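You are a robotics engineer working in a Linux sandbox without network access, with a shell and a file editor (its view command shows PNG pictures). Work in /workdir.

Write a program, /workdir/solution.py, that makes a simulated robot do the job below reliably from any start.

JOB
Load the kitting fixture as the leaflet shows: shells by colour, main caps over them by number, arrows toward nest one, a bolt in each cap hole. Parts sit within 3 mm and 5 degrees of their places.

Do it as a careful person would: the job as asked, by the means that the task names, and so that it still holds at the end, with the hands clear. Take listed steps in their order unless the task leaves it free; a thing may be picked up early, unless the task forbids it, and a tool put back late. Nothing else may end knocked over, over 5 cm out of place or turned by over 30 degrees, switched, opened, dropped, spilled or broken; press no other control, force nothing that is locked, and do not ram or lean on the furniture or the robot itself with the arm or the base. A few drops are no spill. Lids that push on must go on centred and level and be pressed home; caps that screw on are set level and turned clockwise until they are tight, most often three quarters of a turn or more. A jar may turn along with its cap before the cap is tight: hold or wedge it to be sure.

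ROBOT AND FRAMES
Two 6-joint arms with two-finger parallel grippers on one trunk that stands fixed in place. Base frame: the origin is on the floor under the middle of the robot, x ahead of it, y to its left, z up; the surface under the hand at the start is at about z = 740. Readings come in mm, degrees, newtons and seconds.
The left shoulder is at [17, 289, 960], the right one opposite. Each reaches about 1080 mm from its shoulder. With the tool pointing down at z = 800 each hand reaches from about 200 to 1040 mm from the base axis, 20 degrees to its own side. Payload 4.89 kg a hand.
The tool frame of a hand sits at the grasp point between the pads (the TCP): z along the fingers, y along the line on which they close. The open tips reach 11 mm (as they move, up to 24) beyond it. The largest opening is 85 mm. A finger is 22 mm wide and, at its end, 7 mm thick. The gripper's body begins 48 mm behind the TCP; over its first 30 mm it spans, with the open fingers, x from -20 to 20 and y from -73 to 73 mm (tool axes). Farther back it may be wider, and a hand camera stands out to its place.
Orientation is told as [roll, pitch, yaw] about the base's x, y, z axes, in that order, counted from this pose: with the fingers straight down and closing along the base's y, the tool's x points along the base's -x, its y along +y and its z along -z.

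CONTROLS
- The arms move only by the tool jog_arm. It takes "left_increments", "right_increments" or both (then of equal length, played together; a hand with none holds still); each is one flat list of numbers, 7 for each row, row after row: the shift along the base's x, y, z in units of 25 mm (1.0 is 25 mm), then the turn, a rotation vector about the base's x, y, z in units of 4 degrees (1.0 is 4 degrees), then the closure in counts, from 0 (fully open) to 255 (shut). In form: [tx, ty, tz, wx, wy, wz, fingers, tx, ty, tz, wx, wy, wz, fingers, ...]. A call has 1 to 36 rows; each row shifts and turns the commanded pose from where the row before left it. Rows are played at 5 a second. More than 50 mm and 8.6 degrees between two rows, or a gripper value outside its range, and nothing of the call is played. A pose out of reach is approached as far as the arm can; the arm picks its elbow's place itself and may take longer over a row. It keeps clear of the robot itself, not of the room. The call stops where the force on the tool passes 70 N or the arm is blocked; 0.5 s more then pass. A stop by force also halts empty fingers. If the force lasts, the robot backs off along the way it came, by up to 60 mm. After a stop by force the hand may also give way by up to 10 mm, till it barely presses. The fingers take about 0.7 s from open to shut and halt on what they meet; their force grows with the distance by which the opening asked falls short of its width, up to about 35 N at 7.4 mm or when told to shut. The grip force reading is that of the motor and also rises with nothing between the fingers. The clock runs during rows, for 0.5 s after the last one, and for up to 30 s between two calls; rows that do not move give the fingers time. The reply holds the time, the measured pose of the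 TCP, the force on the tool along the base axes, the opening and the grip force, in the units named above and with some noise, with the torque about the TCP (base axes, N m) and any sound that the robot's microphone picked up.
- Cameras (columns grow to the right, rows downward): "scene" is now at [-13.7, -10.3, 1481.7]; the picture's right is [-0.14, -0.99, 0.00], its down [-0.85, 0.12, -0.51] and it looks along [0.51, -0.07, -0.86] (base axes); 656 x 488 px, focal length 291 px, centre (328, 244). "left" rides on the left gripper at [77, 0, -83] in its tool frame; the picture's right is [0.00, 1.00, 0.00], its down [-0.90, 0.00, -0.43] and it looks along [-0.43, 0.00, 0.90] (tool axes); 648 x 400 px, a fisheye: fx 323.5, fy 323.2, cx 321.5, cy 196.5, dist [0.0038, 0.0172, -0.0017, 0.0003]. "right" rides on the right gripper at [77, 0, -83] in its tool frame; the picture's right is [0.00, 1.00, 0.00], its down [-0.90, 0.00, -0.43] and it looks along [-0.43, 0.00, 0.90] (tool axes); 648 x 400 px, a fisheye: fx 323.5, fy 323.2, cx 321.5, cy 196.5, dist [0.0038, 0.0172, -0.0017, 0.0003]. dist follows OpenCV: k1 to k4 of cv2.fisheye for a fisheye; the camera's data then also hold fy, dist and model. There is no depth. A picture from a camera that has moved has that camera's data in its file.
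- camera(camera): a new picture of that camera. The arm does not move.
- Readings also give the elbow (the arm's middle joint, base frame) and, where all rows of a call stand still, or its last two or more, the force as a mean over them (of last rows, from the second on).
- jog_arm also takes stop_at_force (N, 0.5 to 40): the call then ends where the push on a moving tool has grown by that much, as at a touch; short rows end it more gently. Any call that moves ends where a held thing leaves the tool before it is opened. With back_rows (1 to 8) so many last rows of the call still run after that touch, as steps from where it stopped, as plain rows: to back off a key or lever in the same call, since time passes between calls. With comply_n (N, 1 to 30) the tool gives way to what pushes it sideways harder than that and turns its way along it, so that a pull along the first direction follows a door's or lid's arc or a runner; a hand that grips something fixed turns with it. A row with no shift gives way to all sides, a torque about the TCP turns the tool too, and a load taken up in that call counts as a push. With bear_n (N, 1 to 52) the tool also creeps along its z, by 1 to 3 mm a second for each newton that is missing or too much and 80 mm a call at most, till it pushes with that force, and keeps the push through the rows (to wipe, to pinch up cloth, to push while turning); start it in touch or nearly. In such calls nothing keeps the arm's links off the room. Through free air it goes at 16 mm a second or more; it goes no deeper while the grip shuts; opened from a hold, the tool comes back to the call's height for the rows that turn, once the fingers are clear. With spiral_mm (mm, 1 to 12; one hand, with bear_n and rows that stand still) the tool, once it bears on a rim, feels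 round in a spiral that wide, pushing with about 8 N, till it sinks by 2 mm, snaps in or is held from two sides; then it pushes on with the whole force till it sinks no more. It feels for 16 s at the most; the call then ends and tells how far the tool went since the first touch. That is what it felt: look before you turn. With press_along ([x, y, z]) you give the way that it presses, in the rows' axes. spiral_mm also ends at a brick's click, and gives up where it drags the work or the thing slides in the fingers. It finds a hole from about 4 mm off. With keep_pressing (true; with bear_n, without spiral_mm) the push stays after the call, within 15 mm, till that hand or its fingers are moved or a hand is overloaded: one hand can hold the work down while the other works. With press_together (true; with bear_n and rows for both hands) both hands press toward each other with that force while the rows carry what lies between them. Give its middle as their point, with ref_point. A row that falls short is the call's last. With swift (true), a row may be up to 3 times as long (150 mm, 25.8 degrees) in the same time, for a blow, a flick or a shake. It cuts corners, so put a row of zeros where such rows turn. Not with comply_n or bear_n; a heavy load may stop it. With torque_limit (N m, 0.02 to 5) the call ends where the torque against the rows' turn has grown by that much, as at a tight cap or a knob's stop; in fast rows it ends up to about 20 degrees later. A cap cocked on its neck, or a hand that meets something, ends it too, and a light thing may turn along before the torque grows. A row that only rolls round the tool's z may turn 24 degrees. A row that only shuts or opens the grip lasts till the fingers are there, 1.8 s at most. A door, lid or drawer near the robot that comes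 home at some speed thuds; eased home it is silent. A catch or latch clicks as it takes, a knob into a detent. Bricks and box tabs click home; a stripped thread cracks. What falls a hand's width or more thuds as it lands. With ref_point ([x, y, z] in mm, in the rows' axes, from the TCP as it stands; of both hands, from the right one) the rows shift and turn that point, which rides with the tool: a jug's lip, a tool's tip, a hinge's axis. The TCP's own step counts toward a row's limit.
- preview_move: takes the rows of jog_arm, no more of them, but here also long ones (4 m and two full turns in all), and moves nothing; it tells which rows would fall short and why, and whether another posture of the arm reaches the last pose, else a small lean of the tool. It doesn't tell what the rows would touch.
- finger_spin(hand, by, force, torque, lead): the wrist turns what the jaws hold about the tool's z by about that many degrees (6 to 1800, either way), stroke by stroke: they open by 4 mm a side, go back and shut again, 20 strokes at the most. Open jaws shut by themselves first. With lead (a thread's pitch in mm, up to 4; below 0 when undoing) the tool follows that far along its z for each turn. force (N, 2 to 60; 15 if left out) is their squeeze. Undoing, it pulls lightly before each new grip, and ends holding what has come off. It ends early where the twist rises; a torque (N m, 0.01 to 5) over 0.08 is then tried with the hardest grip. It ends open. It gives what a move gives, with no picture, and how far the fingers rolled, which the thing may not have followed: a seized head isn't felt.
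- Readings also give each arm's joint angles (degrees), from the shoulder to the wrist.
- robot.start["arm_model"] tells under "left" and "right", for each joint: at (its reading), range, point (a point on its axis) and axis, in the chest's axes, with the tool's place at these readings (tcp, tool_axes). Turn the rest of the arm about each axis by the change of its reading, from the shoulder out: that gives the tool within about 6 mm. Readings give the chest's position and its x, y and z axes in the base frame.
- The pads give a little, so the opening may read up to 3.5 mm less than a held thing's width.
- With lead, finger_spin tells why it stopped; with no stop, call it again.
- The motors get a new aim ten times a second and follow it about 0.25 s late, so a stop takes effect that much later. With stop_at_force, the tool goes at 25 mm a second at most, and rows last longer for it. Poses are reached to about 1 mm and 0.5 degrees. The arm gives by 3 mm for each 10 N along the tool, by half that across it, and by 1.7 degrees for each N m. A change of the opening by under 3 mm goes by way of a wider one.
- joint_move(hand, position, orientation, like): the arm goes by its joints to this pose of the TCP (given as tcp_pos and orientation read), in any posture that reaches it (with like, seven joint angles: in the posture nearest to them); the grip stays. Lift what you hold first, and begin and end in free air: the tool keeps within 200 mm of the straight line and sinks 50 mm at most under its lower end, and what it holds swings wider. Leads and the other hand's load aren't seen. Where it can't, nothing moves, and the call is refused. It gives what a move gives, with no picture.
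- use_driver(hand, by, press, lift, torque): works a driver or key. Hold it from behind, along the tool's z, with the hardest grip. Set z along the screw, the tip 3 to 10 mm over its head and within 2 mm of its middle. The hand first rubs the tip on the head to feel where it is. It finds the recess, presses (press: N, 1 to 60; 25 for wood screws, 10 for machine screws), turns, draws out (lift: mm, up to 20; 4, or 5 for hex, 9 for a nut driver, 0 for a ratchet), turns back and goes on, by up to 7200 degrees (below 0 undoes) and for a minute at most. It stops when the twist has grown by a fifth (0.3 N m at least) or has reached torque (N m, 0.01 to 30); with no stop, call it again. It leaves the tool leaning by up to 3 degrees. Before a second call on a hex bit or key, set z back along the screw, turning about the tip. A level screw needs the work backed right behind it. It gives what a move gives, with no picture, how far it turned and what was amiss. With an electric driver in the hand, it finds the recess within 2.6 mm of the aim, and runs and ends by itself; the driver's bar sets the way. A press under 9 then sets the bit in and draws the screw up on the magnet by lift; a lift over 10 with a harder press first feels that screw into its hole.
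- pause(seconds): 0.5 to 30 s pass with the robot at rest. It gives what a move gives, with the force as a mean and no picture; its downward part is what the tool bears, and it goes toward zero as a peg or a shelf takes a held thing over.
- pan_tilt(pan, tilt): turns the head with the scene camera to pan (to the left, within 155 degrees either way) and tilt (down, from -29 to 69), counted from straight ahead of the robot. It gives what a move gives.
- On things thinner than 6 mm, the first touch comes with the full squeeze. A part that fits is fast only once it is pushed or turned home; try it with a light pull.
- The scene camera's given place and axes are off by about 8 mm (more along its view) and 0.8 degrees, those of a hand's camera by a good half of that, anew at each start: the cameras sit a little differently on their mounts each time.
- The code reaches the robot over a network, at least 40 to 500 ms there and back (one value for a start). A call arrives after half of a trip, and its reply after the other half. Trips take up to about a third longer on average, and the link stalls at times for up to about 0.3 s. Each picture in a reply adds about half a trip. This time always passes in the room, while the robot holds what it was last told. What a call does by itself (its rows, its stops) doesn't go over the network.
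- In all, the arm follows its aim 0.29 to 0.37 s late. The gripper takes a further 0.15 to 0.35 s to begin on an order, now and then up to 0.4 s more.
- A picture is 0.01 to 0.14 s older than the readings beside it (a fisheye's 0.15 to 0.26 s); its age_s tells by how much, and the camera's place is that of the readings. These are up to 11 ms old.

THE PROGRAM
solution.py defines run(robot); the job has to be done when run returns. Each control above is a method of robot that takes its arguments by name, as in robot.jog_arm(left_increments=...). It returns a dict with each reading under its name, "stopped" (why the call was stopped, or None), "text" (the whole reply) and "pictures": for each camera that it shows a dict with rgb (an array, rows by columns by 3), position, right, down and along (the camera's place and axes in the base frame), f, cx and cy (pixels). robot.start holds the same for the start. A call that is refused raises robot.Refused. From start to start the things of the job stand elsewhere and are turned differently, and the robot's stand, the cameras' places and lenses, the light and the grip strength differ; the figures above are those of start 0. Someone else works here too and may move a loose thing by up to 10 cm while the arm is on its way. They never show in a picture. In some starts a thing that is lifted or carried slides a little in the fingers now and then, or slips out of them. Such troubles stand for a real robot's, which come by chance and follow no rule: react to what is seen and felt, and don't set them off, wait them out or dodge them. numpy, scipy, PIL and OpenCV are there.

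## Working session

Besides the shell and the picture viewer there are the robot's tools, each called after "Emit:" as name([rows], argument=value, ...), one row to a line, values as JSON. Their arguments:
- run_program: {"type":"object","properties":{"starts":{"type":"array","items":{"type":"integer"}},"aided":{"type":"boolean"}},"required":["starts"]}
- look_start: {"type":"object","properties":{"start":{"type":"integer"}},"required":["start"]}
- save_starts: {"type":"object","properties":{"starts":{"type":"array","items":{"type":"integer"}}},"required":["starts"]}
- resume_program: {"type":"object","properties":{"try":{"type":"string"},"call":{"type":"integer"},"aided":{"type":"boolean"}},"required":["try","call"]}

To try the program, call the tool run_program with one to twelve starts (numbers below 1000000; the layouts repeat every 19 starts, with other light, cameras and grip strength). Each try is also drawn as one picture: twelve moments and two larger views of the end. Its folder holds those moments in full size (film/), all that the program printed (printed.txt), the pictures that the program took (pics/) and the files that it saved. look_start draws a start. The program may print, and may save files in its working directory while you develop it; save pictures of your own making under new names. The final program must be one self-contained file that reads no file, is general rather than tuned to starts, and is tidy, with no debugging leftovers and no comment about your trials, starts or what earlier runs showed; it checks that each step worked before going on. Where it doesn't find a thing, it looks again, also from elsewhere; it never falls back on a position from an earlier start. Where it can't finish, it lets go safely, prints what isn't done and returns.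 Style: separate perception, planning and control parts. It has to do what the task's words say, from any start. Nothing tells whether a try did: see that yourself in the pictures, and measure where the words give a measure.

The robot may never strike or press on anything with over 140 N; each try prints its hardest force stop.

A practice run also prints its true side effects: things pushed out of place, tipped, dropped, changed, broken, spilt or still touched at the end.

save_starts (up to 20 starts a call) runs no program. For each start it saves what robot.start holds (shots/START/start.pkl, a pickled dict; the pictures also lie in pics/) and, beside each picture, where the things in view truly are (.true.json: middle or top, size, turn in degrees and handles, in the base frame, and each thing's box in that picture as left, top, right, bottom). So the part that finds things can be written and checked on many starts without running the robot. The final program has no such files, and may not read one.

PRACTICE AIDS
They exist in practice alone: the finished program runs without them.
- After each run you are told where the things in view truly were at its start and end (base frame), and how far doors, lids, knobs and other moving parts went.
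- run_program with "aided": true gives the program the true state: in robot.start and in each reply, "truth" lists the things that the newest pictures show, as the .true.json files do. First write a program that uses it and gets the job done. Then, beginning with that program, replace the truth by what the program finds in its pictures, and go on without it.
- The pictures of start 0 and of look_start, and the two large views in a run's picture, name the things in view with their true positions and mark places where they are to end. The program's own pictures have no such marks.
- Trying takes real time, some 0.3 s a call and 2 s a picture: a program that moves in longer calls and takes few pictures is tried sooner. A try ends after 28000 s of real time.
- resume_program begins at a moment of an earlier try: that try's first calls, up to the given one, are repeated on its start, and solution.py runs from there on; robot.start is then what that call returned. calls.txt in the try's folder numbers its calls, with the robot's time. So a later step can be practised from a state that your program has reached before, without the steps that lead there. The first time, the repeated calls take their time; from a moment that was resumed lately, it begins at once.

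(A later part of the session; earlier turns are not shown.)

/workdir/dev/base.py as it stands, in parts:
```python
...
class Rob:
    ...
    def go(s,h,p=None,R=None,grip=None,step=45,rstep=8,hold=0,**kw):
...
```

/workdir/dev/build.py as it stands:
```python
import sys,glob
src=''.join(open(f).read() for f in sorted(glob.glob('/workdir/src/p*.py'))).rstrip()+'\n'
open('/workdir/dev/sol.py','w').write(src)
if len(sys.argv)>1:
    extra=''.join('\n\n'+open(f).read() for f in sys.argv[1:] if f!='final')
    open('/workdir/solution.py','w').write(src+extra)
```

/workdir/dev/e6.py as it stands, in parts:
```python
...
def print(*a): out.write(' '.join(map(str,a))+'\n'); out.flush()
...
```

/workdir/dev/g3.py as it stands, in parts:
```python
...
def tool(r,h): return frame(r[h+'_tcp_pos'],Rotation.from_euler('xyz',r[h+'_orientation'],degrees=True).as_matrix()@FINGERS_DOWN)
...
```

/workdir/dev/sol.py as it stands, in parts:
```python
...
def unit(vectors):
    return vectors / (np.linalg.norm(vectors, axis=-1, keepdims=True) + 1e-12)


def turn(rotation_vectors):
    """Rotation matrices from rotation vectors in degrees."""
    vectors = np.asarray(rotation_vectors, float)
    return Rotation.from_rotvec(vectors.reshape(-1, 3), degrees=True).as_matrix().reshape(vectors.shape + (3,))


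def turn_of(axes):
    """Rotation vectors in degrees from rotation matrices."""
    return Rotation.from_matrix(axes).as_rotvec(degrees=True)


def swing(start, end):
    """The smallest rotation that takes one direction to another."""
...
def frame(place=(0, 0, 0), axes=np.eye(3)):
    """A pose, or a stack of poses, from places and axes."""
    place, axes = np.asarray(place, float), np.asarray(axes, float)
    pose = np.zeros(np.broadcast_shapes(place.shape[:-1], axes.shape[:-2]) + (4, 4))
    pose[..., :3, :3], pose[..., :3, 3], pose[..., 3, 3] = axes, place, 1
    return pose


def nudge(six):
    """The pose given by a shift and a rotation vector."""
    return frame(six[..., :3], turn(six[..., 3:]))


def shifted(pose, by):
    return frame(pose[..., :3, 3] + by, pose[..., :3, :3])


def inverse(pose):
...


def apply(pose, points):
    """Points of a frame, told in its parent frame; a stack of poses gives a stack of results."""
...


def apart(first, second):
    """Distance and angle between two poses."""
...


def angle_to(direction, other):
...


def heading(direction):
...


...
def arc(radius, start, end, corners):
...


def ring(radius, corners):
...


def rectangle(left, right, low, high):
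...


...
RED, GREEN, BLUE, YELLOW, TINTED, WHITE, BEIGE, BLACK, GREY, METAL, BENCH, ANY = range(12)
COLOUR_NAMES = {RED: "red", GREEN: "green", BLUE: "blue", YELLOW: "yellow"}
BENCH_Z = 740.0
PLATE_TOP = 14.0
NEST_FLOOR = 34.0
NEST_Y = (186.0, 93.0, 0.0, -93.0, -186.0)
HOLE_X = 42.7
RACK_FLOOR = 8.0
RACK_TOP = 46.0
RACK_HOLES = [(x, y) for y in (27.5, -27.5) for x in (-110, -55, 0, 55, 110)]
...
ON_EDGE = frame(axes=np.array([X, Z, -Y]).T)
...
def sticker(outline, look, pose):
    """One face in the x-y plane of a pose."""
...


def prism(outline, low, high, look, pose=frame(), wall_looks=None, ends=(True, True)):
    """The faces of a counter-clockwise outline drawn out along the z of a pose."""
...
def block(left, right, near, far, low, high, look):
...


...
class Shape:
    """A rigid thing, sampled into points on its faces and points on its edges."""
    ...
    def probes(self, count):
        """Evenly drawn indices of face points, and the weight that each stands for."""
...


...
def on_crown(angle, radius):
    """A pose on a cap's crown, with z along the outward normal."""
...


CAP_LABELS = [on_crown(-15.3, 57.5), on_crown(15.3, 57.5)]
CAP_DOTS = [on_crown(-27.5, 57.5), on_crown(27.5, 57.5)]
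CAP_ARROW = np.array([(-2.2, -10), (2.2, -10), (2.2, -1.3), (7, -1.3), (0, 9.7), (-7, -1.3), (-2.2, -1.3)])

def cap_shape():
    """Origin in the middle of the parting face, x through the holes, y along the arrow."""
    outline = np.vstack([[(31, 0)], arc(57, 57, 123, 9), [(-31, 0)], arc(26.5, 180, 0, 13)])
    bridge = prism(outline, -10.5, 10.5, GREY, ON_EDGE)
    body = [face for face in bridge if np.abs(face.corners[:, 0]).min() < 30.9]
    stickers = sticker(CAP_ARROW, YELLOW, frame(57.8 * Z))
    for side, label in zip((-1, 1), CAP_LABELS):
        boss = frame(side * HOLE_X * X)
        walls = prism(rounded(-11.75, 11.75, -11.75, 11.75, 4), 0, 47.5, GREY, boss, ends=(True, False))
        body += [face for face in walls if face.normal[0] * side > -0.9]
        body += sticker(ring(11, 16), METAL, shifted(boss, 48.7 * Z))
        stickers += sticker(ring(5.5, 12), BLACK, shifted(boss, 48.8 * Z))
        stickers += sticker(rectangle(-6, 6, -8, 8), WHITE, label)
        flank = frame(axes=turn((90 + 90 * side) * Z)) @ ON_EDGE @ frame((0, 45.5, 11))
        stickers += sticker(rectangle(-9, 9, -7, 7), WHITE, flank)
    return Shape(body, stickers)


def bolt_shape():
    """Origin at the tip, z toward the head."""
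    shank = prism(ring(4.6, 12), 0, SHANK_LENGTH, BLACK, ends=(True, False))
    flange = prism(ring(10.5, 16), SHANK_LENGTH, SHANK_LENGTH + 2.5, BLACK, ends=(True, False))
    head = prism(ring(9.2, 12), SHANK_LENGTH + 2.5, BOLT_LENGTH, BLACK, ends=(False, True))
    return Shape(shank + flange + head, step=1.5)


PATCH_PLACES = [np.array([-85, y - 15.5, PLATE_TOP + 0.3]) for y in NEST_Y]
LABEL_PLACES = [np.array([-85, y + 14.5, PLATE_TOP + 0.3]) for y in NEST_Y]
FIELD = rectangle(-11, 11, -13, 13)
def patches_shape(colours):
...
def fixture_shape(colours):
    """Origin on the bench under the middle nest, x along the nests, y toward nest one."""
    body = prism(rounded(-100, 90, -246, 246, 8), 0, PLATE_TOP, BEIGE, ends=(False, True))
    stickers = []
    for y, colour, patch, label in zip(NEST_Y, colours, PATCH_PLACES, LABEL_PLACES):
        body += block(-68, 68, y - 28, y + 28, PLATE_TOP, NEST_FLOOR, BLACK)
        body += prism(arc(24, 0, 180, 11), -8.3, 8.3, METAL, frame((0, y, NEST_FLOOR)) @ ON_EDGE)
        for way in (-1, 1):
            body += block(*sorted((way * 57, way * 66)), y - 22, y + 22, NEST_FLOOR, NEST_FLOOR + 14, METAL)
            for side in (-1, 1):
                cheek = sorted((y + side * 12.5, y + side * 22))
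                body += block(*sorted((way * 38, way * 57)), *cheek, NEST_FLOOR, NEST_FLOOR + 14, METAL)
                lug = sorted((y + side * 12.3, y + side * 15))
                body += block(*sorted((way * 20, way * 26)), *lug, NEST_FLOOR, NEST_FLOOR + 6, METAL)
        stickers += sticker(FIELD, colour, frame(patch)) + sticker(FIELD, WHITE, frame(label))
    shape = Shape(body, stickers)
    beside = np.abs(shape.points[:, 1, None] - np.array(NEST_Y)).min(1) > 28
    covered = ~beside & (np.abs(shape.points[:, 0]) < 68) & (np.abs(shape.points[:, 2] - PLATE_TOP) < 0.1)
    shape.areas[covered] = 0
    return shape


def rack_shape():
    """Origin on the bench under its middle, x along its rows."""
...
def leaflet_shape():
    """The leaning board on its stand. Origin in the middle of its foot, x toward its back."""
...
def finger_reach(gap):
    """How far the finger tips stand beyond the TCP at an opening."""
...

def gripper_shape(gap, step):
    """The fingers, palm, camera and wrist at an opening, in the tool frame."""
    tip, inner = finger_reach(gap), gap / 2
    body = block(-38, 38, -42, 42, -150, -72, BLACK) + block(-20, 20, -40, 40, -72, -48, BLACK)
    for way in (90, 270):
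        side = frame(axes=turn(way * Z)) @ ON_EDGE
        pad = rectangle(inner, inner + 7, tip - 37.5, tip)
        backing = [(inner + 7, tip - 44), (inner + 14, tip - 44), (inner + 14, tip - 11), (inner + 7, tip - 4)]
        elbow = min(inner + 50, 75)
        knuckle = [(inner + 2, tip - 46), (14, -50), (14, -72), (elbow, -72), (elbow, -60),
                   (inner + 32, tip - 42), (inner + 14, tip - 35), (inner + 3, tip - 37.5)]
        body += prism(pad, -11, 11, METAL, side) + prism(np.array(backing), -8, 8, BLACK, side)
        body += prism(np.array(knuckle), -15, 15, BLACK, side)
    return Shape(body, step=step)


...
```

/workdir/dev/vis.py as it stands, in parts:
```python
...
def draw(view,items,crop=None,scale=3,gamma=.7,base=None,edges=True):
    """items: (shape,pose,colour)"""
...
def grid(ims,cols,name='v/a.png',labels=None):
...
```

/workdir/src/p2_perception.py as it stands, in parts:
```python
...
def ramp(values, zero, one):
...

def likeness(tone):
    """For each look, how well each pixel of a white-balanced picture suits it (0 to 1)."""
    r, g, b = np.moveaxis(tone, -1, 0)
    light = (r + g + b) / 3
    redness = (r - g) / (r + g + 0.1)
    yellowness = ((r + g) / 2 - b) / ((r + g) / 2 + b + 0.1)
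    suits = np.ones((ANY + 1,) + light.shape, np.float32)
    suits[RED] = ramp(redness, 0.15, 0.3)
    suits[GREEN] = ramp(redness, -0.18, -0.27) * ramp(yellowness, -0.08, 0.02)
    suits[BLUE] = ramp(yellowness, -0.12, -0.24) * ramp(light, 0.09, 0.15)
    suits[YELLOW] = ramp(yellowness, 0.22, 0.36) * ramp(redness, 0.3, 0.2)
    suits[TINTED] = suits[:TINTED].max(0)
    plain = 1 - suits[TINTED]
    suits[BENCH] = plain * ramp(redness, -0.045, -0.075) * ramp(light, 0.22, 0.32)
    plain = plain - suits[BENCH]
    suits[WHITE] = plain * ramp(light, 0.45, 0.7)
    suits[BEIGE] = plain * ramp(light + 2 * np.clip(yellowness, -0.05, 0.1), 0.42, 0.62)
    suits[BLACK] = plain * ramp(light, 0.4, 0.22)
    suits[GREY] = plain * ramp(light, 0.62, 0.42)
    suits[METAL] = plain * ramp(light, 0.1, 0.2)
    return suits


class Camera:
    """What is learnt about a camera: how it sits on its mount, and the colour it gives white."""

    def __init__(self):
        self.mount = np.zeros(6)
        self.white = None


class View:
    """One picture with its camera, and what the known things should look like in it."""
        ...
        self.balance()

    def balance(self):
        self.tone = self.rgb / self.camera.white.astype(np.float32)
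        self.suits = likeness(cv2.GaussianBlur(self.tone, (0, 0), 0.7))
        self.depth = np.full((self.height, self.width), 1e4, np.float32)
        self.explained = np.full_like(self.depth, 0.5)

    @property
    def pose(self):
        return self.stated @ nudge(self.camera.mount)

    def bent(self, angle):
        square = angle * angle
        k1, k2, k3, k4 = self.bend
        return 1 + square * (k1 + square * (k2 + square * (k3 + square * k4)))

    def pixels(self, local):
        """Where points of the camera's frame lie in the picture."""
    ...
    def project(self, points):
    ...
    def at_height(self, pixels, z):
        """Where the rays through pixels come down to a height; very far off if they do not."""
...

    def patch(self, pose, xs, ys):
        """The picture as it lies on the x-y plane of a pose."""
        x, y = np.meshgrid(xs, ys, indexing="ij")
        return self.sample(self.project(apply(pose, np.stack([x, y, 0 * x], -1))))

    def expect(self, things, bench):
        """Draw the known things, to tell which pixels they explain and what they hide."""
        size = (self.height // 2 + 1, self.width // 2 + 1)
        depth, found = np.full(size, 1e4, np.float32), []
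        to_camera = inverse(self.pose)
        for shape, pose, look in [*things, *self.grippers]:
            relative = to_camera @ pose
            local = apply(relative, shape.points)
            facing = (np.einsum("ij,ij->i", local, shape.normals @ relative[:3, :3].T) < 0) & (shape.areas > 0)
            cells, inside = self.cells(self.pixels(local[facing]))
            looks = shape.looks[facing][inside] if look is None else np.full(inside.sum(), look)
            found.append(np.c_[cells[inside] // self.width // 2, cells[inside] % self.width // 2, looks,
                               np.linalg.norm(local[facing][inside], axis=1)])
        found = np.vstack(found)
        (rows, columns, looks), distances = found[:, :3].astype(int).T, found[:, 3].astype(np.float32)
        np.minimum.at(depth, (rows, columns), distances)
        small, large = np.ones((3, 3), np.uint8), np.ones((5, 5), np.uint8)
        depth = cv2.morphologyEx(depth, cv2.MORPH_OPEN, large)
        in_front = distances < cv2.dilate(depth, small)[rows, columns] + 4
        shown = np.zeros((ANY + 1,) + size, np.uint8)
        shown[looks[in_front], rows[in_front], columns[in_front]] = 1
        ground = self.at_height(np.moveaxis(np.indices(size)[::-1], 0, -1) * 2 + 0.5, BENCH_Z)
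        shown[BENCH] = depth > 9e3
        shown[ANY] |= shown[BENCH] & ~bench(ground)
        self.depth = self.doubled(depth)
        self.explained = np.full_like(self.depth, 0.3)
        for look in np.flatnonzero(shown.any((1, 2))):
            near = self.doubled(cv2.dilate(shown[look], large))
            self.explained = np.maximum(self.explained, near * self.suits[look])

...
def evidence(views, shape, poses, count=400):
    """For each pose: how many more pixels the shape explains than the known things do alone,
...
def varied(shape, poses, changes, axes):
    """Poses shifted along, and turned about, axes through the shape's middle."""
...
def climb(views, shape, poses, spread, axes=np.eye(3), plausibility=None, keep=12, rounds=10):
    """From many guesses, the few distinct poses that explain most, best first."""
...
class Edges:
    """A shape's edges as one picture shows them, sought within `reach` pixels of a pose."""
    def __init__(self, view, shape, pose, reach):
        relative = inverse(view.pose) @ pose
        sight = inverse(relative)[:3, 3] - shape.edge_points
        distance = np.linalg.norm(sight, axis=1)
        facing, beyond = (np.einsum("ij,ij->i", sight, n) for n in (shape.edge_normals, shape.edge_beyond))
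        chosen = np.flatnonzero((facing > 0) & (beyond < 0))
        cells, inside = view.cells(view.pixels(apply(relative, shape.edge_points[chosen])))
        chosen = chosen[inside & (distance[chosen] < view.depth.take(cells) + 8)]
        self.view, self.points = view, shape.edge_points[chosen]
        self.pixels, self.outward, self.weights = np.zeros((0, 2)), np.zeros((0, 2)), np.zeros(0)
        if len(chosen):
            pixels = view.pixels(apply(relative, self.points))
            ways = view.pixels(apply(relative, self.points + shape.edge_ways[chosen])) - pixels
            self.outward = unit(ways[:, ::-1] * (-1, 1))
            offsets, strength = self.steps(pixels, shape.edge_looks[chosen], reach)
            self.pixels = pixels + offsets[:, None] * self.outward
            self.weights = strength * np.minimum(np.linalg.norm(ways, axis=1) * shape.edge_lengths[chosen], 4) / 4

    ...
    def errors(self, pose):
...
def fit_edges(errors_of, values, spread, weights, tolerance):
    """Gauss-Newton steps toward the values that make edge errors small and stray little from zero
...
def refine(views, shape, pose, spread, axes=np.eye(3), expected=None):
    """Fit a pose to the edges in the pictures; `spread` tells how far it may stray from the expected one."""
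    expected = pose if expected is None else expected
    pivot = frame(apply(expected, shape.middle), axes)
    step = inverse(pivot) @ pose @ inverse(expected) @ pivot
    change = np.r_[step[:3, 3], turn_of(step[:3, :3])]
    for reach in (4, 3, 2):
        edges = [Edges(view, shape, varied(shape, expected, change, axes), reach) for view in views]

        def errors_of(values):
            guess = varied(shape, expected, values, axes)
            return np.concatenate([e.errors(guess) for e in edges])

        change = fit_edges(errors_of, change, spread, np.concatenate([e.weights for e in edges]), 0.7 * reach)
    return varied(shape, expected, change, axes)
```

View /workdir/v/a.png

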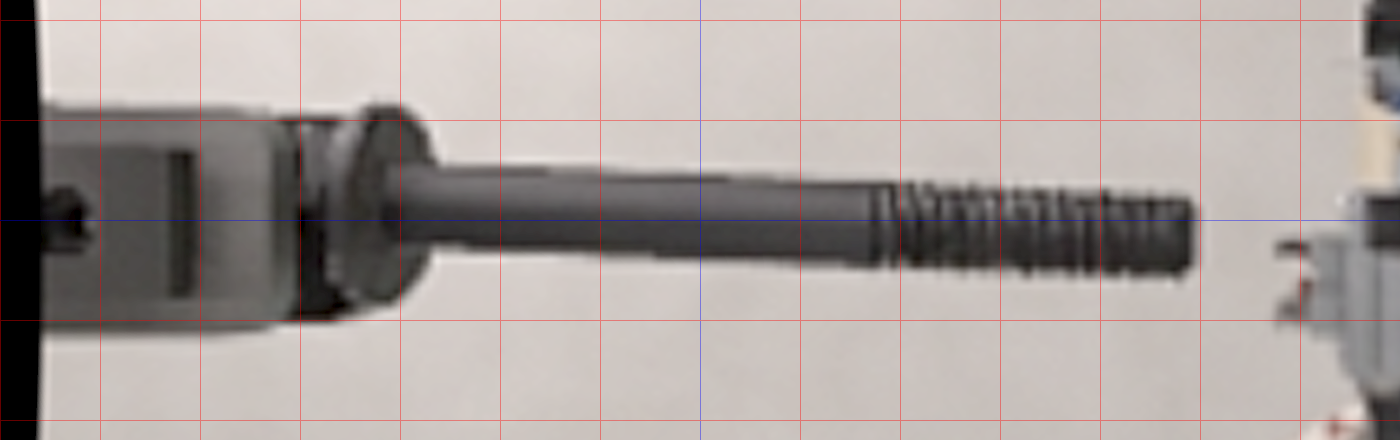

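```bash
cd /workdir && python - <<'E'
def sub(f,*pairs):
    s=open(f).read()
    for a,b in pairs:
        assert s.count(a)==1,(a,s.count(a)); s=s.replace(a,b)
    open(f,'w').write(s)
open('dev/sub.py','w').write('''def sub(f,*pairs):
    s=open(f).read()
    for a,b in pairs:
        assert s.count(a)==1,(a,s.count(a)); s=s.replace(a,b)
    open(f,'w').write(s)
def cut(f,start,end,new):
    s=open(f).read(); assert s.count(start)==1,(start,s.count(start)); a=s.index(start); b=s.index(end,a+1) if end else len(s)
    open(f,'w').write(s[:a]+new+s[b:])
''')
import sys; sys.path.insert(0,'dev'); from sub import cut
f='src/p1_models.py'
sub(f,('HOLE_X = 42.7','HOLE_X = 42.9\nHOLE_TOP = 48.2'),('RACK_TOP = 46.0','RACK_TOP = 43.0'),
('''CAP_LABELS = [on_crown(-15.3, 57.5), on_crown(15.3, 57.5)]
CAP_DOTS = [on_crown(-27.5, 57.5), on_crown(27.5, 57.5)]
''','''# The numbers on a cap, two on its crown and one on each flank; each reads upward along its x.
CAP_LABELS = [on_crown(-14.2, 58.4), on_crown(14.2, 58.4)] + [
    frame((0, side * 11.4, 45.8), np.array([Z, side * X, side * Y]).T) for side in (-1, 1)]
'''),
('arc(57, 57, 123, 9)','arc(57.5, 57.4, 122.6, 9)'),('frame(57.8 * Z)','frame(58.4 * Z)'),
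('for side, label in zip((-1, 1), CAP_LABELS):','for side, top, flank in zip((-1, 1), CAP_LABELS[:2], CAP_LABELS[2:]):'),
('0, 47.5, GREY','0, HOLE_TOP - 1, GREY'),('shifted(boss, 48.7 * Z)','shifted(boss, HOLE_TOP * Z)'),('ring(5.5, 12), BLACK, shifted(boss, 48.8 * Z)','ring(5.7, 12), BLACK, shifted(boss, HOLE_TOP * Z)'),
('''WHITE, label)
        flank = frame(axes=turn((90 + 90 * side) * Z)) @ ON_EDGE @ frame((0, 45.5, 11))
        stickers += sticker(rectangle(-9, 9, -7, 7), WHITE, flank)''','''WHITE, top) + sticker(rectangle(-7, 7, -9, 9), WHITE, flank)'''),
('ring(4.6, 12)','ring(4.45, 12)'),('ring(10.5, 16)','ring(10.4, 16)'),('BOLT_LENGTH, BLACK, ends=(False, True))','BOLT_LENGTH, GREY, ends=(False, True))'),
('y - 15.5','y - 15'),('y + 14.5','y + 15'),('PLATE_TOP, NEST_FLOOR, BLACK','PLATE_TOP, NEST_FLOOR, GREY'))
cut(f,'def gripper_shape',None,'''def gripper_shape(gap):
    """The fingers and palm at an opening, as the hand's own camera sees them; in the tool frame."""
    tip, inner = finger_reach(gap), gap / 2
    body = block(-20, 20, -36, 36, -80, -50, ANY)
    for way in (90, 270):
        side = frame(axes=turn(way * Z)) @ ON_EDGE
        backing = [(inner + 7, tip - 44), (inner + 14, tip - 44), (inner + 14, tip - 11), (inner + 7, tip - 4)]
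        elbow = min(inner + 50, 75)
        knuckle = [(inner + 2, tip - 46), (14, -50), (14, -72), (elbow, -72), (elbow, -60),
                   (inner + 32, tip - 42), (inner + 14, tip - 35), (inner + 3, tip - 37.5)]
        body += prism(rectangle(inner, inner + 7, tip - 37.5, tip), -11, 11, ANY, side)
        body += prism(np.array(backing), -8, 8, ANY, side) + prism(np.array(knuckle), -11, 11, ANY, side)
        body += prism(np.array([(12, -72), (inner + 16, tip - 52), (inner + 1, tip - 42), (6, -60)]), -19, 19, ANY, side)
    return Shape(body, step=1.4)


def box_points(left, right, near, far, low, high, step):
    """Points on the surface of a box."""
    sides = [np.linspace(a, b, int(np.ceil((b - a) / step)) + 1) for a, b in ((left, right), (near, far), (low, high))]
    points = np.stack(np.meshgrid(*sides), -1).reshape(-1, 3)
    return points[np.isclose(points, (left, near, low)).any(1) | np.isclose(points, (right, far, high)).any(1)]


HAND_BOXES = [(-20, 20, -75, 75, -100, -58), (-42, 42, -42, 42, -190, -70), (42, 94, -28, 28, -130, -72),
              (-54, -42, -20, 20, -150, -76), (-60, 60, -60, 60, -300, -190)]
HAND_POINTS = np.vstack([box_points(*box, 16) for box in HAND_BOXES])


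def hand_points(*gaps):
    """Points on the whole hand, with its fingers at each of the openings; in the tool frame."""
    points = [HAND_POINTS]
    for gap in gaps:
        tip, inner = finger_reach(gap), gap / 2
        finger = np.vstack([box_points(-11, 11, inner, inner + 7, tip - 36, tip, 6),
                            box_points(-8, 8, inner + 7, inner + 14, tip - 40, tip - 7, 8),
                            box_points(-18, 18, inner + 2, inner + 33, -60, tip - 41, 12)])
        points += [finger, finger * (1, -1, 1)]
    return np.vstack(points)


class Kind:
    """What all parts of one kind share.

    rests: ways to lie on the bench, upright first; spins: turns about z that change nothing;
    may_fall: how far over its seat, and over the bench, it may be let go.
    """

    def __init__(self, name, rests, spins, may_fall):
        self.name, self.rests, self.spins, self.may_fall = name, turn(np.array(rests)), spins, may_fall


SHELL = Kind("shell", [0 * X, 90 * X, -90 * X, 180 * X], (0, 180), (0, 14))
CAP = Kind("cap", [0 * X, 90 * Y, -90 * Y, 90 * X, -90 * X, 165 * Y, -165 * Y], (0,), (0, 3))
BOLT = Kind("bolt", [85.7 * Y], range(0, 360, 30), (32, 4))


class Part:
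    """A loose thing. Its label is a shell's colour or a cap's number; its pose is None while it is
    lost or in a hand, and `last_seen` is where it was."""

    def __init__(self, kind, shape, label=None):
        self.kind, self.shape, self.label = kind, shape, label
        self.pose = self.last_seen = None

    def __str__(self):
        if self.kind is SHELL:
            return f"{COLOUR_NAMES[self.label]} shell"
        return f"cap {self.label}" if self.kind is CAP else "bolt"

    def lose(self, near=None):
        self.last_seen, self.pose = apply(self.pose, self.shape.middle) if near is None else near, None


class Terrain:
    """The height of whatever stands on the bench, on a grid."""

    CELL, CORNER, SIZE = 2.0, np.array([0.0, -950.0]), (600, 950)

    def __init__(self, heights):
        self.heights, self.grown = heights, {0: heights}

    @classmethod
    def cells(cls, points):
        index = np.clip(((points[..., :2] - cls.CORNER) / cls.CELL).astype(int), 0, np.array(cls.SIZE) - 1)
        return index[..., 0], index[..., 1]

    @classmethod
    def places(cls):
        return (np.moveaxis(np.indices(cls.SIZE), 0, -1) + 0.5) * cls.CELL + cls.CORNER

    def with_things(self, things):
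        heights = self.heights.copy()
        for shape, pose, _ in things:
            points = apply(pose, shape.solid)
            np.maximum.at(heights, self.cells(points), points[:, 2].astype(np.float32))
        return Terrain(cv2.morphologyEx(heights, cv2.MORPH_CLOSE, np.ones((3, 3), np.uint8)))

    def at(self, points, margin=0):
        """The greatest height within a margin of each point, or the least for a margin below zero."""
        if margin not in self.grown:
            disc = cv2.getStructuringElement(cv2.MORPH_ELLIPSE, (2 * round(abs(margin) / self.CELL) + 1,) * 2)
            self.grown[margin] = (cv2.dilate if margin > 0 else cv2.erode)(self.heights, disc)
        return self.grown[margin][self.cells(points)]

    def clearance(self, poses, points, margin):
        """How far a body could sink at each pose before it touches."""
        placed = apply(poses.astype(np.float32), points.astype(np.float32))
        return (placed[..., 2] - self.at(placed, margin)).min(-1)


class World:
    """What is known of the bench: the fixed things, the parts, and where the parts belong."""

    WORK_DEPTH = 380

    def __init__(self):
        self.fixed = {}
        self.parts, self.colours, self.digits = [], [], []
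        self.inland = np.ones(Terrain.SIZE, np.float32)
        self.ground = Terrain(np.full(Terrain.SIZE, BENCH_Z, np.float32))

    @property
    def fixture(self):
        return self.fixed["fixture"][1]

    def set_bench(self, corners):
        """Keep the bench's outline; behind the work area stand stock and the back wall."""
        mask = np.zeros(Terrain.SIZE, np.uint8)
        cv2.fillConvexPoly(mask, np.int32(Terrain.cells(corners)).T[:, ::-1].copy(), 1)
        behind = (Terrain.places() - self.fixture[:2, 3]) @ self.fixture[:2, 0] - self.WORK_DEPTH
        mask[behind > 0] = 0
        self.inland = cv2.distanceTransform(mask, cv2.DIST_L2, 3) * Terrain.CELL
        heights = BENCH_Z + 140 * (behind > 0) + 900 * (behind > 110)
        self.ground = Terrain(heights.astype(np.float32)).with_things(self.fixed.values())

    def from_edge(self, points):
        """How far points lie inside the bench's outline."""
        return self.inland[Terrain.cells(points)]

    def loose(self, without=None):
        return [(p.shape, p.pose, None) for p in self.parts if p is not without and p.pose is not None]

    def things(self, without=None):
        return [*self.fixed.values(), *self.loose(without)]

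    def terrain(self, without=None):
        return self.ground.with_things(self.loose(without))

    def of_kind(self, kind):
        return [part for part in self.parts if part.kind is kind]

    def nest(self, index):
        return self.fixture @ frame((0, NEST_Y[index], NEST_FLOOR))

    def holes(self):
        """The seats of the bolts in the caps that are in place, the far row first."""
        caps = sorted((cap for cap in self.of_kind(CAP) if self.is_seated(cap)), key=lambda cap: cap.label)
        return [frame(apply(cap.pose, x * X), self.fixture[:3, :3]) for x in (HOLE_X, -HOLE_X) for cap in caps]

    def rack_holes(self):
        return [self.fixed["rack"][1] @ frame((x, y, RACK_FLOOR)) for x, y in RACK_HOLES]

    def seats(self, part):
        """All places where a part would be right."""
        if part.kind is SHELL:
            return [self.nest(i) for i, colour in enumerate(self.colours) if colour == part.label]
        return [self.nest(part.label - 1)] if part.kind is CAP else self.holes()

    def vacant(self, seats, part):
        others = [p.pose[:3, 3] for p in self.of_kind(part.kind) if p is not part and p.pose is not None]
        return [seat for seat in seats if all(np.linalg.norm(seat[:3, 3] - other) > 12 for other in others)]

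    def is_seated(self, part):
        return part.pose is not None and any(sits_at(part, seat) for seat in self.seats(part))


def sits_at(part, seat):
    """Whether a part is in a seat, with room to spare on the 3 mm and 5 degrees that are allowed."""
    offset = inverse(seat) @ part.pose
    if part.kind is BOLT:
        entry = apply(offset, HOLE_TOP * Z) - HOLE_TOP * Z
        return np.linalg.norm(entry) < 3.5 and angle_to(offset[:3, 2], Z) < 6
    turned = min(apart(frame(axes=turn(spin * Z)), offset)[1] for spin in part.kind.spins)
    return np.linalg.norm(apply(offset, part.shape.middle) - part.shape.middle) < 2.4 and turned < 4


''')
f='src/p2_perception.py'
cut(f,'def likeness','class Camera','''def colour_measures(tone):
    r, g, b = np.moveaxis(tone, -1, 0)
    return (r + g + b) / 3, (r - g) / (r + g + 0.1), ((r + g) / 2 - b) / ((r + g) / 2 + b + 0.1)


def likeness(tone, bench_redness):
    """For each look, how well each pixel of a balanced picture suits it (0 to 1)."""
    light, redness, yellowness = colour_measures(tone)
    suits = np.ones((ANY + 1,) + light.shape, np.float32)
    suits[RED] = ramp(redness, 0.12, 0.25) * ramp(yellowness, 0.45, 0.35)
    suits[GREEN] = ramp(redness / bench_redness, 1.6, 2.3) * ramp(yellowness, -0.05, 0.03) * ramp(light, 0.12, 0.2)
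    suits[BLUE] = ramp(yellowness, -0.1, -0.2) * ramp(light, 0.16, 0.24)
    suits[YELLOW] = ramp(yellowness, 0.18, 0.3) * ramp(redness, 0.22, 0.14) * ramp(redness, -0.12, -0.06)
    suits[TINTED] = suits[:TINTED].max(0)
    plain = 1 - suits[TINTED]
    greenish = ramp(redness / bench_redness, 0.3, 0.6)
    suits[BENCH] = plain * greenish * ramp(light, 0.26, 0.38)
    neutral = plain - suits[BENCH]
    suits[WHITE] = neutral * ramp(light, 0.45, 0.65)
    suits[BEIGE] = neutral * ramp(light + 2 * np.clip(yellowness, -0.05, 0.1), 0.38, 0.56)
    suits[BLACK] = plain * ramp(light, 0.38, 0.24)
    suits[GREY] = np.maximum(neutral * ramp(light, 0.66, 0.46), plain * ramp(light, 0.44, 0.32))
    suits[METAL] = np.maximum(neutral, 0.8 * plain * ramp(light, 0.65, 0.45)) * ramp(light, 0.06, 0.14)
    return suits


''')
cut(f,'    def balance(self):','    @property','''    def balance(self):
        """Take out the camera's colour cast, and set the exposure by the bench."""
        self.tone = self.rgb / self.camera.white.astype(np.float32)
        smooth = cv2.GaussianBlur(self.tone, (0, 0), 0.7)
        light, redness, yellowness = colour_measures(smooth[::3, ::3])
        bench = (redness < -0.035) & (redness > -0.2) & (np.abs(yellowness) < 0.08) & (light > 0.3)
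        gain, bench_redness = 1.0, -0.08
        if bench.mean() > 0.04:
            gain, bench_redness = 0.68 / float(np.median(light[bench])), float(np.median(redness[bench]))
        self.tone *= gain
        self.suits = likeness(smooth * gain, bench_redness)
        self.depth = np.full((self.height, self.width), 1e4, np.float32)
        self.explained = np.full_like(self.depth, 0.5)

''')
sub(f,('def expect(self, things, bench):','def expect(self, things, world):'),('~bench(ground)','(world.from_edge(ground) < 6)'),
('''    def patch(self''','''    def shows(self, points):
        """Which points lie in the picture and behind nothing that is known."""
        local = apply(inverse(self.pose), points)
        cells, inside = self.cells(self.pixels(local))
        return inside & (np.linalg.norm(local, axis=-1) < self.depth.take(cells) + 8)

    def patch(self'''),
('''        cells, inside = view.cells(view.pixels(apply(relative, shape.edge_points[chosen])))
        chosen = chosen[inside & (distance[chosen] < view.depth.take(cells) + 8)]
''','''        chosen = chosen[view.shows(apply(pose, shape.edge_points[chosen]))]
'''),('        distance = np.linalg.norm(sight, axis=1)\n',''),
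('''    change = np.r_[step[:3, 3], turn_of(step[:3, :3])]
''','''    change = np.r_[step[:3, 3], turn_of(step[:3, :3]), 0]
'''),
('''varied(shape, expected, change, axes), reach)''','''varied(shape, expected, change[:6], axes), reach)'''),
('''            guess = varied(shape, expected, values, axes)
            return np.concatenate([e.errors(guess) for e in edges])

        change = fit_edges(errors_of, change, spread, np.concatenate([e.weights for e in edges]), 0.7 * reach)
    return varied(shape, expected, change, axes)''','''            guess, blur_growth = varied(shape, expected, values[:6], axes), values[6]
            return np.concatenate([e.errors(guess) for e in edges]) + blur_growth

        weights = np.concatenate([e.weights for e in edges])
        change = fit_edges(errors_of, change, np.r_[spread, 0.3], weights, 0.7 * reach)
    return varied(shape, expected, change[:6], axes)'''))
E
cat > src/p3_recognition.py <<'E'
# ======================================================================================
# Perception: finding the things
# ======================================================================================


class Sighting:
    """A pose found for a shape: the share of it that suits the pictures, the share that nothing
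    else explains, and the pixels that it covers."""

    def __init__(self, views, shape, pose):
        gain, suited, self.area = evidence(views, shape, pose[None], 1500)[:, 0]
        self.pose, self.suits, self.adds = pose, suited / (self.area + 1), gain / (self.area + 1)

    @property
    def is_good(self):
        return self.area > 100 and self.suits > 0.6 and self.adds > 0.03


def prepare(views, world, without=None, more=()):
    for view in views:
        view.expect([*world.things(without), *more], world)


def find_standing(views, shape, xs, ys, yaws):
    """The best place on a grid for a thing that stands upright on the bench."""
    x, y, yaw = (grid.ravel() for grid in np.meshgrid(xs, ys, yaws))
    guesses = frame(np.c_[x, y, np.full(len(x), BENCH_Z)], turn(np.outer(yaw, Z)))
    return Sighting(views, shape, climb(views, shape, guesses, np.array([12, 12, 0, 0, 0, 4]))[0])


def find_station(view):
    """The fixture, the bolt rack and the leaflet in the head's picture; None if one is not seen."""
    shapes = {"fixture": fixture_shape([TINTED] * 5), "rack": rack_shape(), "leaflet": leaflet_shape()}
    fixture = find_standing([view], shapes["fixture"], range(300, 850, 20), range(-350, 351, 16), range(-30, 31, 10))
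    x, y = fixture.pose[:2, 3]
    rack = find_standing([view], shapes["rack"], np.arange(x - 250, x + 200, 25),
                         np.arange(y - 600, y + 601, 20), range(-90, 90, 15))
    leaflet = find_standing([view], shapes["leaflet"], np.arange(x + 110, x + 300, 20),
                            np.arange(y - 250, y + 251, 25), range(-20, 21, 10))
    sightings = {"fixture": fixture, "rack": rack, "leaflet": leaflet}
    if all(sighting.is_good for sighting in sightings.values()):
        return {name: (shapes[name], sightings[name].pose, ANY if name == "leaflet" else None) for name in shapes}
    return None


def find_bench(views, world):
    """The corners of the bench's outline, from where its colour shows."""
    places = Terrain.places()[::4, ::4]
    points = np.concatenate([places, np.full(places.shape[:2] + (1,), BENCH_Z)], -1)
    green = np.zeros(places.shape[:2], np.uint8)
    for view in views:
        cells, inside = view.cells(view.project(points))
        green |= inside & (view.suits[BENCH].take(cells) > 0.6)
    green = cv2.morphologyEx(green, cv2.MORPH_OPEN, np.ones((5, 5), np.uint8))
    _, labels, stats, _ = cv2.connectedComponentsWithStats(green)
    seen = places[labels == 1 + stats[1:, cv2.CC_STAT_AREA].argmax()]
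    local = (seen - world.fixture[:2, 3]) @ world.fixture[:2, :2]
    (near, right), (far, left) = np.percentile(local, (0.3, 99.7), axis=0)
    return rectangle(near - 4, far + 4, right - 4, left + 4) @ world.fixture[:2, :2].T + world.fixture[:2, 3]


def calibrate(views, world):
    """Fit the fixture's pose and the cameras' mounts together to the colour patches.

    Returns the pose, and the share of the patches' edges that it fits within a pixel.
    """
    shape, pose, _ = world.fixed["fixture"]
    patches, cameras = patches_shape([TINTED] * 5), list(dict.fromkeys(view.camera for view in views))
    edges = []
    for view in views:
        view.expect([], world)
        view.explained[:] = 0.5
        seen = climb([view], shape, pose[None], np.array([12, 12, 4, 0, 0, 1.5]), rounds=14)[0]
        view.expect([(shape, seen, None)], world)
        edges.append(Edges(view, patches, refine([view], patches, seen, np.array([5, 5, 5, 1, 1, 1])), 2))

    def adopt(values):
        for camera, mount in zip(cameras, values[3:].reshape(-1, 6)):
            camera.mount = mount
        return pose @ frame((*values[:2], 0), turn(values[2] * Z))

    def errors_of(values):
        fixture = adopt(values)
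        return np.concatenate([e.errors(fixture) for e in edges])

    values, spread = np.zeros(3 + 6 * len(cameras)), np.r_[30, 30, 5, np.tile([5, 5, 5, 0.6, 0.6, 0.6], len(cameras))]
    for tolerance in (40, 8, 2.5, 1):
        values = fit_edges(errors_of, values, spread, np.concatenate([e.weights for e in edges]), tolerance)
        if tolerance < 8:
            for view in views:
                view.expect([(shape, adopt(values), None)], world)
            edges = [Edges(view, patches, adopt(values), 2) for view in views]
    return adopt(values), np.mean(np.abs(errors_of(values)) < 1)


def fields(views, pose, half_sizes, step):
    """Each good view of a flat field in the x-y plane of a pose, with the pixels that it covers."""
    xs, ys = (np.arange(-half, half + 0.01, step) for half in half_sizes)
    corners = apply(pose, np.c_[rectangle(xs[0], xs[-1], ys[0], ys[-1]), np.zeros(4)])
    for view in views:
        if unit(view.pose[:3, 3] - pose[:3, 3]) @ pose[:3, 2] > 0.45 and view.shows(corners).all():
            yield view, view.patch(pose, xs, ys), cv2.contourArea(view.project(corners).astype(np.float32))


def balance_on_labels(views, fixture):
    """Set each camera's white by the fixture's number labels."""
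    for camera in {view.camera for view in views}:
        own = [view for view in views if view.camera is camera]
        whites = [np.percentile(patch, 70, axis=(0, 1)) for place in LABEL_PLACES
                  for _, patch, _ in fields(own, fixture @ frame(place), (9, 11), 1)]
        cast = np.median(whites, axis=0)
        camera.white = camera.white * cast / cast.mean()
        for view in own:
            view.balance()


def read_colours(views, fixture):
    """The colour of each nest's patch; None for one that is not clear."""
    colours = []
    for place in PATCH_PLACES:
        point = apply(fixture, place)
        votes = [view.suits[:TINTED].reshape(TINTED, -1)[:, view.cells(view.project(point))[0]]
                 for view in views if view.shows(point)]
        share = np.mean(votes, axis=0) if votes else np.zeros(TINTED)
        colours.append(int(share.argmax()) if share.max() > 0.5 else None)
    return colours


def glyph(patch):
    """A label's digit at a standard place and size, as a vector of length one."""
    light = patch.mean(2)
    paper, dark = np.percentile(light, (75, 4))
    ink = np.clip((paper - light) / (paper - dark + 0.02) - 0.25, 0, 0.75)
    moments = cv2.moments(ink)
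    mass = moments["m00"] + 1e-6
    scale = np.sqrt(moments["mu02"] / mass) / 6 + 1e-3
    warp = np.array([[scale, 0, moments["m10"] / mass - 12 * scale], [0, scale, moments["m01"] / mass - 14 * scale]])
    digit = cv2.warpAffine(ink, warp, (25, 29), flags=cv2.INTER_LINEAR | cv2.WARP_INVERSE_MAP)
    digit = cv2.GaussianBlur(digit, (0, 0), 1.0).ravel()
    return unit(digit - digit.mean())


def read_digits(views, fixture):
    """The nests' numbers as the fixture's labels show them, to compare the caps' numbers with."""
    found = [list(fields(views, fixture @ frame(place), (9.5, 10), 0.4)) for place in LABEL_PLACES]
    return np.array([unit(sum(glyph(patch) * area for _, patch, area in seen)) for seen in found])


def read_cap(views, world, pose):
    """A cap's pose with the arrow the right way round, and how well each number fits its labels.

    Both ways round fit the body alike. Labels that no view shows give no score.
    """
    xs, ys = np.meshgrid(np.arange(-9, 9.1, 0.5), np.arange(-10, 10.1, 0.5), indexing="ij")
    outline = CAP_ARROW.astype(np.float32)
    arrow = np.array([cv2.pointPolygonTest(outline, point, False) > 0 for point in zip(xs.ravel(), ys.ravel())])
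    pointing = unit(arrow * 1.0 - arrow[::-1])
    seen = fields(views, pose @ frame(58.4 * Z), (9, 10), 0.5)
    if sum(area * ramp(colour_measures(patch)[2], 0.1, 0.3).ravel() @ pointing for _, patch, area in seen) < 0:
        pose = pose @ frame(axes=turn(180 * Z))
    scores, total = np.zeros(5), 0
    for label in CAP_LABELS:
        for _, patch, area in fields(views, pose @ label, (5.4, 5.6), 0.25):
            if area > 120:
                scores, total = scores + area * (world.digits @ glyph(patch)), total + area
    return pose, scores / max(total, 1)


def resting(kind, shape, axes, level=BENCH_Z):
    """Poses with given axes whose lowest point lies at a level, above the origin."""
    lowest = (axes[..., 2, :] @ shape.corners.T).min(-1)
    return frame(np.multiply.outer(level - lowest, Z), axes)


def settled(part, pose):
    """A pose that is nearly one of lying flat on the bench, made exactly so."""
    if part.kind is BOLT:
        return pose
    for rest in part.kind.rests:
        up = pose[:3, :3] @ rest[2]
        flat = resting(part.kind, part.shape, swing(up, Z) @ pose[:3, :3])
        shift = apply(pose, part.shape.middle) - apply(flat, part.shape.middle)
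        if angle_to(up, Z) < 5 and abs(shift[2]) < 3:
            return shifted(flat, shift * (1, 1, 0))
    return pose


def guesses_from(views, part, rng, count, anyhow):
    """Poses that put some point of a part on a pixel of its look that nothing known explains.

    It stands upright on the bench, or with `anyhow` lies in any way on anything.
    """
    shape, guesses = part.shape, []
    look = {SHELL: part.label, CAP: GREY, BOLT: BLACK}[part.kind]
    for view in views:
        odd = view.suits[look] - view.explained
        if anyhow and part.kind is SHELL:
            odd = np.maximum(odd, 0.6 * (view.suits[METAL] - view.explained))
        rows, columns = np.nonzero(cv2.erode(odd, np.ones((2, 2), np.uint8)) > 0.25)
        if len(rows):
            chosen = rng.choice(len(rows), count, p=odd[rows, columns] ** 3 / np.sum(odd[rows, columns] ** 3))
            rests = part.kind.rests[rng.integers(len(part.kind.rests), size=count) * anyhow]
            tipped = anyhow & (rng.random(count) < 0.6)
            axes = turn(np.outer(rng.uniform(0, 360, count), Z)) @ rests
            axes = turn(rng.normal(size=(count, 3)) * 25 * tipped[:, None]) @ axes
            level = BENCH_Z + anyhow * rng.choice([0, 0, PLATE_TOP, NEST_FLOOR, RACK_TOP, 60], count)
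            poses = resting(part.kind, shape, axes, level)
            own = shape.points if anyhow else shape.points[shape.looks == look]
            points = np.einsum("nij,nj->ni", axes, own[rng.integers(len(own), size=count)]) + poses[:, :3, 3]
            hits = view.at_height(np.c_[columns, rows][chosen], points[:, 2])
            guesses.append(shifted(poses, hits - points))
    return np.concatenate(guesses) if guesses else np.zeros((0, 4, 4))


def find_upright(views, world, part):
    """The likeliest place of a part that stands upright on the bench, or None."""
    prepare(views, world, part)
    guesses = guesses_from(views, part, np.random.default_rng(0), 1500, False)
    guesses = guesses[(world.from_edge(guesses[:, :3, 3]) > 0) & (world.ground.at(guesses[:, :3, 3]) < BENCH_Z + 1)]
    if not len(guesses):
        return None
    spread = np.array([5, 5, 0, 0, 0, 12])
    found = [Sighting(views, part.shape, pose) for pose in climb(views, part.shape, guesses, spread)]
    best = max(found, key=lambda sighting: sighting.is_good * sighting.adds * sighting.area)
    return Sighting(views, part.shape, refine(views, part.shape, best.pose, spread)) if best.is_good else None


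def find_fallen(views, world, part, within):
    """The likeliest pose of a part that lies anyhow within a distance of where it was last seen, or None."""
    prepare(views, world, part)
    shape, terrain = part.shape, world.terrain(part)
    points = shape.points[shape.probes(120)[0]]

    def plausibility(poses):
        placed = apply(poses, points)
        sunk = ramp(terrain.at(placed, -2) - placed[..., 2], 2, 8).mean(1)
        afloat = np.maximum((placed[..., 2] - terrain.at(placed, 4)).min(1) - 3, 0)
        return np.exp(-6 * sunk) / (1 + (afloat / 6) ** 2)

    guesses = guesses_from(views, part, np.random.default_rng(len(views)), 12000, True)
    middles = apply(guesses, shape.middle[None])[:, 0]
    guesses = guesses[(np.linalg.norm((middles - part.last_seen)[:, :2], axis=1) < within) & (world.from_edge(middles) > 0)]
    guesses = guesses[np.argsort(-plausibility(guesses), kind="stable")[:12000]]
    poses = np.zeros((0, 4, 4))
    if len(guesses):
        poses = climb(views, shape, guesses, np.array([6, 6, 5, 12, 12, 12]), np.eye(3), plausibility, 40, 14)
        poses = climb(views, shape, poses, np.array([3, 3, 3, 12, 12, 12]), np.eye(3), plausibility, 4, 10)
    found = [Sighting(views, shape, refine(views, shape, pose, np.array([2, 2, 2, 4, 4, 4]))) for pose in poses]
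    if part.kind is BOLT:
        holes = world.vacant(world.holes() + world.rack_holes(), part)
        found += [Sighting(views, shape, hole) for hole in holes]
    found = [sighting for sighting in found if sighting.is_good]
    return max(found, key=lambda sighting: sighting.adds * sighting.area, default=None)


def track(views, world, part, pose, spread):
    """Find a part again near a pose."""
    prepare(views, world, part)
    spread = np.asarray(spread, float)
    near = climb(views, part.shape, pose[None], spread, rounds=7)[0]
    return Sighting(views, part.shape, refine(views, part.shape, near, spread, expected=pose))


def find_in_hand(view, world, part, tool, held):
    """How a part sits between the fingers, as a sighting in the base frame. The pads leave it free
    only to slide along them and to turn about the line on which they close."""
    prepare([view], world, part)
    axes, expected = tool[:3, :3], tool @ held
    pivots = tool @ nudge(np.array([(0, 0, z, 0, tilt, 0) for z in (0, 6, 12) for tilt in range(-30, 31, 6)], float))
    near = climb([view], part.shape, pivots @ held, np.array([3, 0, 3, 0, 5, 0]), axes, keep=5, rounds=8)[0]
    spread = np.array([3, 0.4, 3, 0.7, 8, 0.7])
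    found = [Sighting([view], part.shape, refine([view], part.shape, pose, spread, axes, expected))
             for pose in (expected, near)]
    return found[1] if found[1].adds * found[1].area > found[0].adds * found[0].area + 0.02 * found[0].area else found[0]


E
sed -i 's/def resting(kind, shape, axes/def resting(shape, axes/; s/resting(part.kind, /resting(/' src/p3_recognition.py; python dev/build.py
cat > dev/g6.py <<'E'
import sys,time,pickle,json; sys.path.insert(0,'dev')
from sol import *; import vis
np.set_printoptions(precision=2,suppress=True,linewidth=170)
ims=[]
for i in range(19):
    s=pickle.load(open(f'shots/{i}/start.pkl','rb'))
    v=View(s['pictures']['scene'],Camera(),[]); t=time.time()
    w=World(); w.fixed=find_station(v)
    if not w.fixed: print(i,'none'); continue
    F=w.fixture; b=find_bench([v],w)
    print(i,[(k,(inverse(F)@T)[:2,3].round(),heading(T[:3,0]).round(),round(Sighting([v],sh,T).suits,2)) for k,(sh,T,_) in w.fixed.items()],(b[[0,2]]-F[:2,3]).round().ravel(),round(time.time()-t,1))
    if i%2: ims.append(vis.draw(v,[(sh,T,(0,0,255)) for sh,T,_ in w.fixed.values()],None,1))
vis.grid(ims,3)
E
python dev/g6.py | sed 's/np.float64//g; s/array//g'
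```

```text
0 [('fixture', ([0., 0.]), (0.0), (0.86)), ('rack', ([ -62., -348.]), (-0.0), (0.86)), ('leaflet', ([166., -32.]), (4.0), (0.92))] [-278. -702.  490.  703.] 1.9
1 [('fixture', ([0., 0.]), (0.0), (0.83)), ('rack', ([ -57., -341.]), (-1.0), (0.83)), ('leaflet', ([180., -33.]), (19.0), (0.86))] [-278. -700.  502.  669.] 1.4
2 [('fixture', ([0., 0.]), (0.0), (0.83)), ('rack', ([ -61., -344.]), (0.0), (0.83)), ('leaflet', ([ 157., -123.]), (3.0), (0.86))] [-272. -702.  497.  681.] 0.8
3 [('fixture', ([ 0., -0.]), (0.0), (0.84)), ('rack', ([ -63., -346.]), (-0.0), (0.83)), ('leaflet', ([202.,  -4.]), (-11.0), (0.89))] [-288. -701.  502.  678.] 0.9
4 [('fixture', ([0., 0.]), (-0.0), (0.84)), ('rack', ([ -60., -341.]), (-0.0), (0.82)), ('leaflet', ([187.,  -1.]), (-24.0), (0.85))] [-286. -683.  507.  693.] 0.9
5 [('fixture', ([-0.,  0.]), (1.0), (0.85)), ('rack', ([ -65., -355.]), (-0.0), (0.87)), ('leaflet', ([187.,  21.]), (-16.0), (0.92))] [-288. -721.  513.  714.] 1.0
6 [('fixture', ([ 0., -0.]), (1.0), (0.84)), ('rack', ([ -61., -343.]), (1.0), (0.85)), ('leaflet', ([ 124., -125.]), (14.0), (0.86))] [-281. -360.  504.  690.] 1.1
7 [('fixture', ([-0.,  0.]), (-0.0), (0.86)), ('rack', ([ -57., -354.]), (-0.0), (0.87)), ('leaflet', ([173., -51.]), (-1.0), (0.92))] [-299. -713.  540.  707.] 0.7
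8 [('fixture', ([ 0., -0.]), (-1.0), (0.87)), ('rack', ([ -60., -345.]), (-1.0), (0.85)), ('leaflet', ([181.,  87.]), (-4.0), (0.92))] [-296. -686.  494.  691.] 0.8
9 [('fixture', ([-0.,  0.]), (1.0), (0.86)), ('rack', ([ -62., -347.]), (0.0), (0.86)), ('leaflet', ([104., -75.]), (12.0), (0.88))] [-278. -709.  444.  701.] 0.9
10 [('fixture', ([0., 0.]), (0.0), (0.88)), ('rack', ([ -60., -346.]), (0.0), (0.83)), ('leaflet', ([195., -51.]), (-2.0), (0.84))] [-285. -693.  521.  709.] 0.8
11 [('fixture', ([0., 0.]), (1.0), (0.87)), ('rack', ([ -63., -347.]), (0.0), (0.84)), ('leaflet', ([ 162., -101.]), (2.0), (0.96))] [-285. -711.  482.  700.] 0.8
12 [('fixture', ([0., 0.]), (1.0), (0.85)), ('rack', ([ -62., -346.]), (0.0), (0.84)), ('leaflet', ([181.,  37.]), (6.0), (0.91))] [-286. -711.  500.  688.] 0.7
13 [('fixture', ([ 0., -0.]), (1.0), (0.85)), ('rack', ([ -63., -342.]), (-1.0), (0.83)), ('leaflet', ([144., -66.]), (-4.0), (0.87))] [-280. -692.  461.  695.] 0.9
14 [('fixture', ([ 0., -0.]), (1.0), (0.86)), ('rack', ([ -64., -349.]), (-0.0), (0.87)), ('leaflet', ([165.,  35.]), (-3.0), (0.91))] [-281. -713.  503.  696.] 1.0
15 [('fixture', ([0., 0.]), (0.0), (0.86)), ('rack', ([ -66., -352.]), (-1.0), (0.86)), ('leaflet', ([145., -60.]), (3.0), (0.92))] [-294. -710.  527.  704.] 0.9
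16 [('fixture', ([-0., -0.]), (0.0), (0.86)), ('rack', ([ -62., -348.]), (1.0), (0.86)), ('leaflet', ([ 82., -51.]), (-11.0), (0.91))] [-290.  -88.  539.  705.] 1.1
17 [('fixture', ([0., 0.]), (-0.0), (0.88)), ('rack', ([ -60., -345.]), (-1.0), (0.84)), ('leaflet', ([189., -54.]), (8.0), (0.87))] [-289. -691.  512.  698.] 1.1
18 [('fixture', ([ 0., -0.]), (-0.0), (0.87)), ('rack', ([ -61., -353.]), (-0.0), (0.86)), ('leaflet', ([159., -41.]), (22.0), (0.95))] [-290. -706.  532.  704.] 1.2
```

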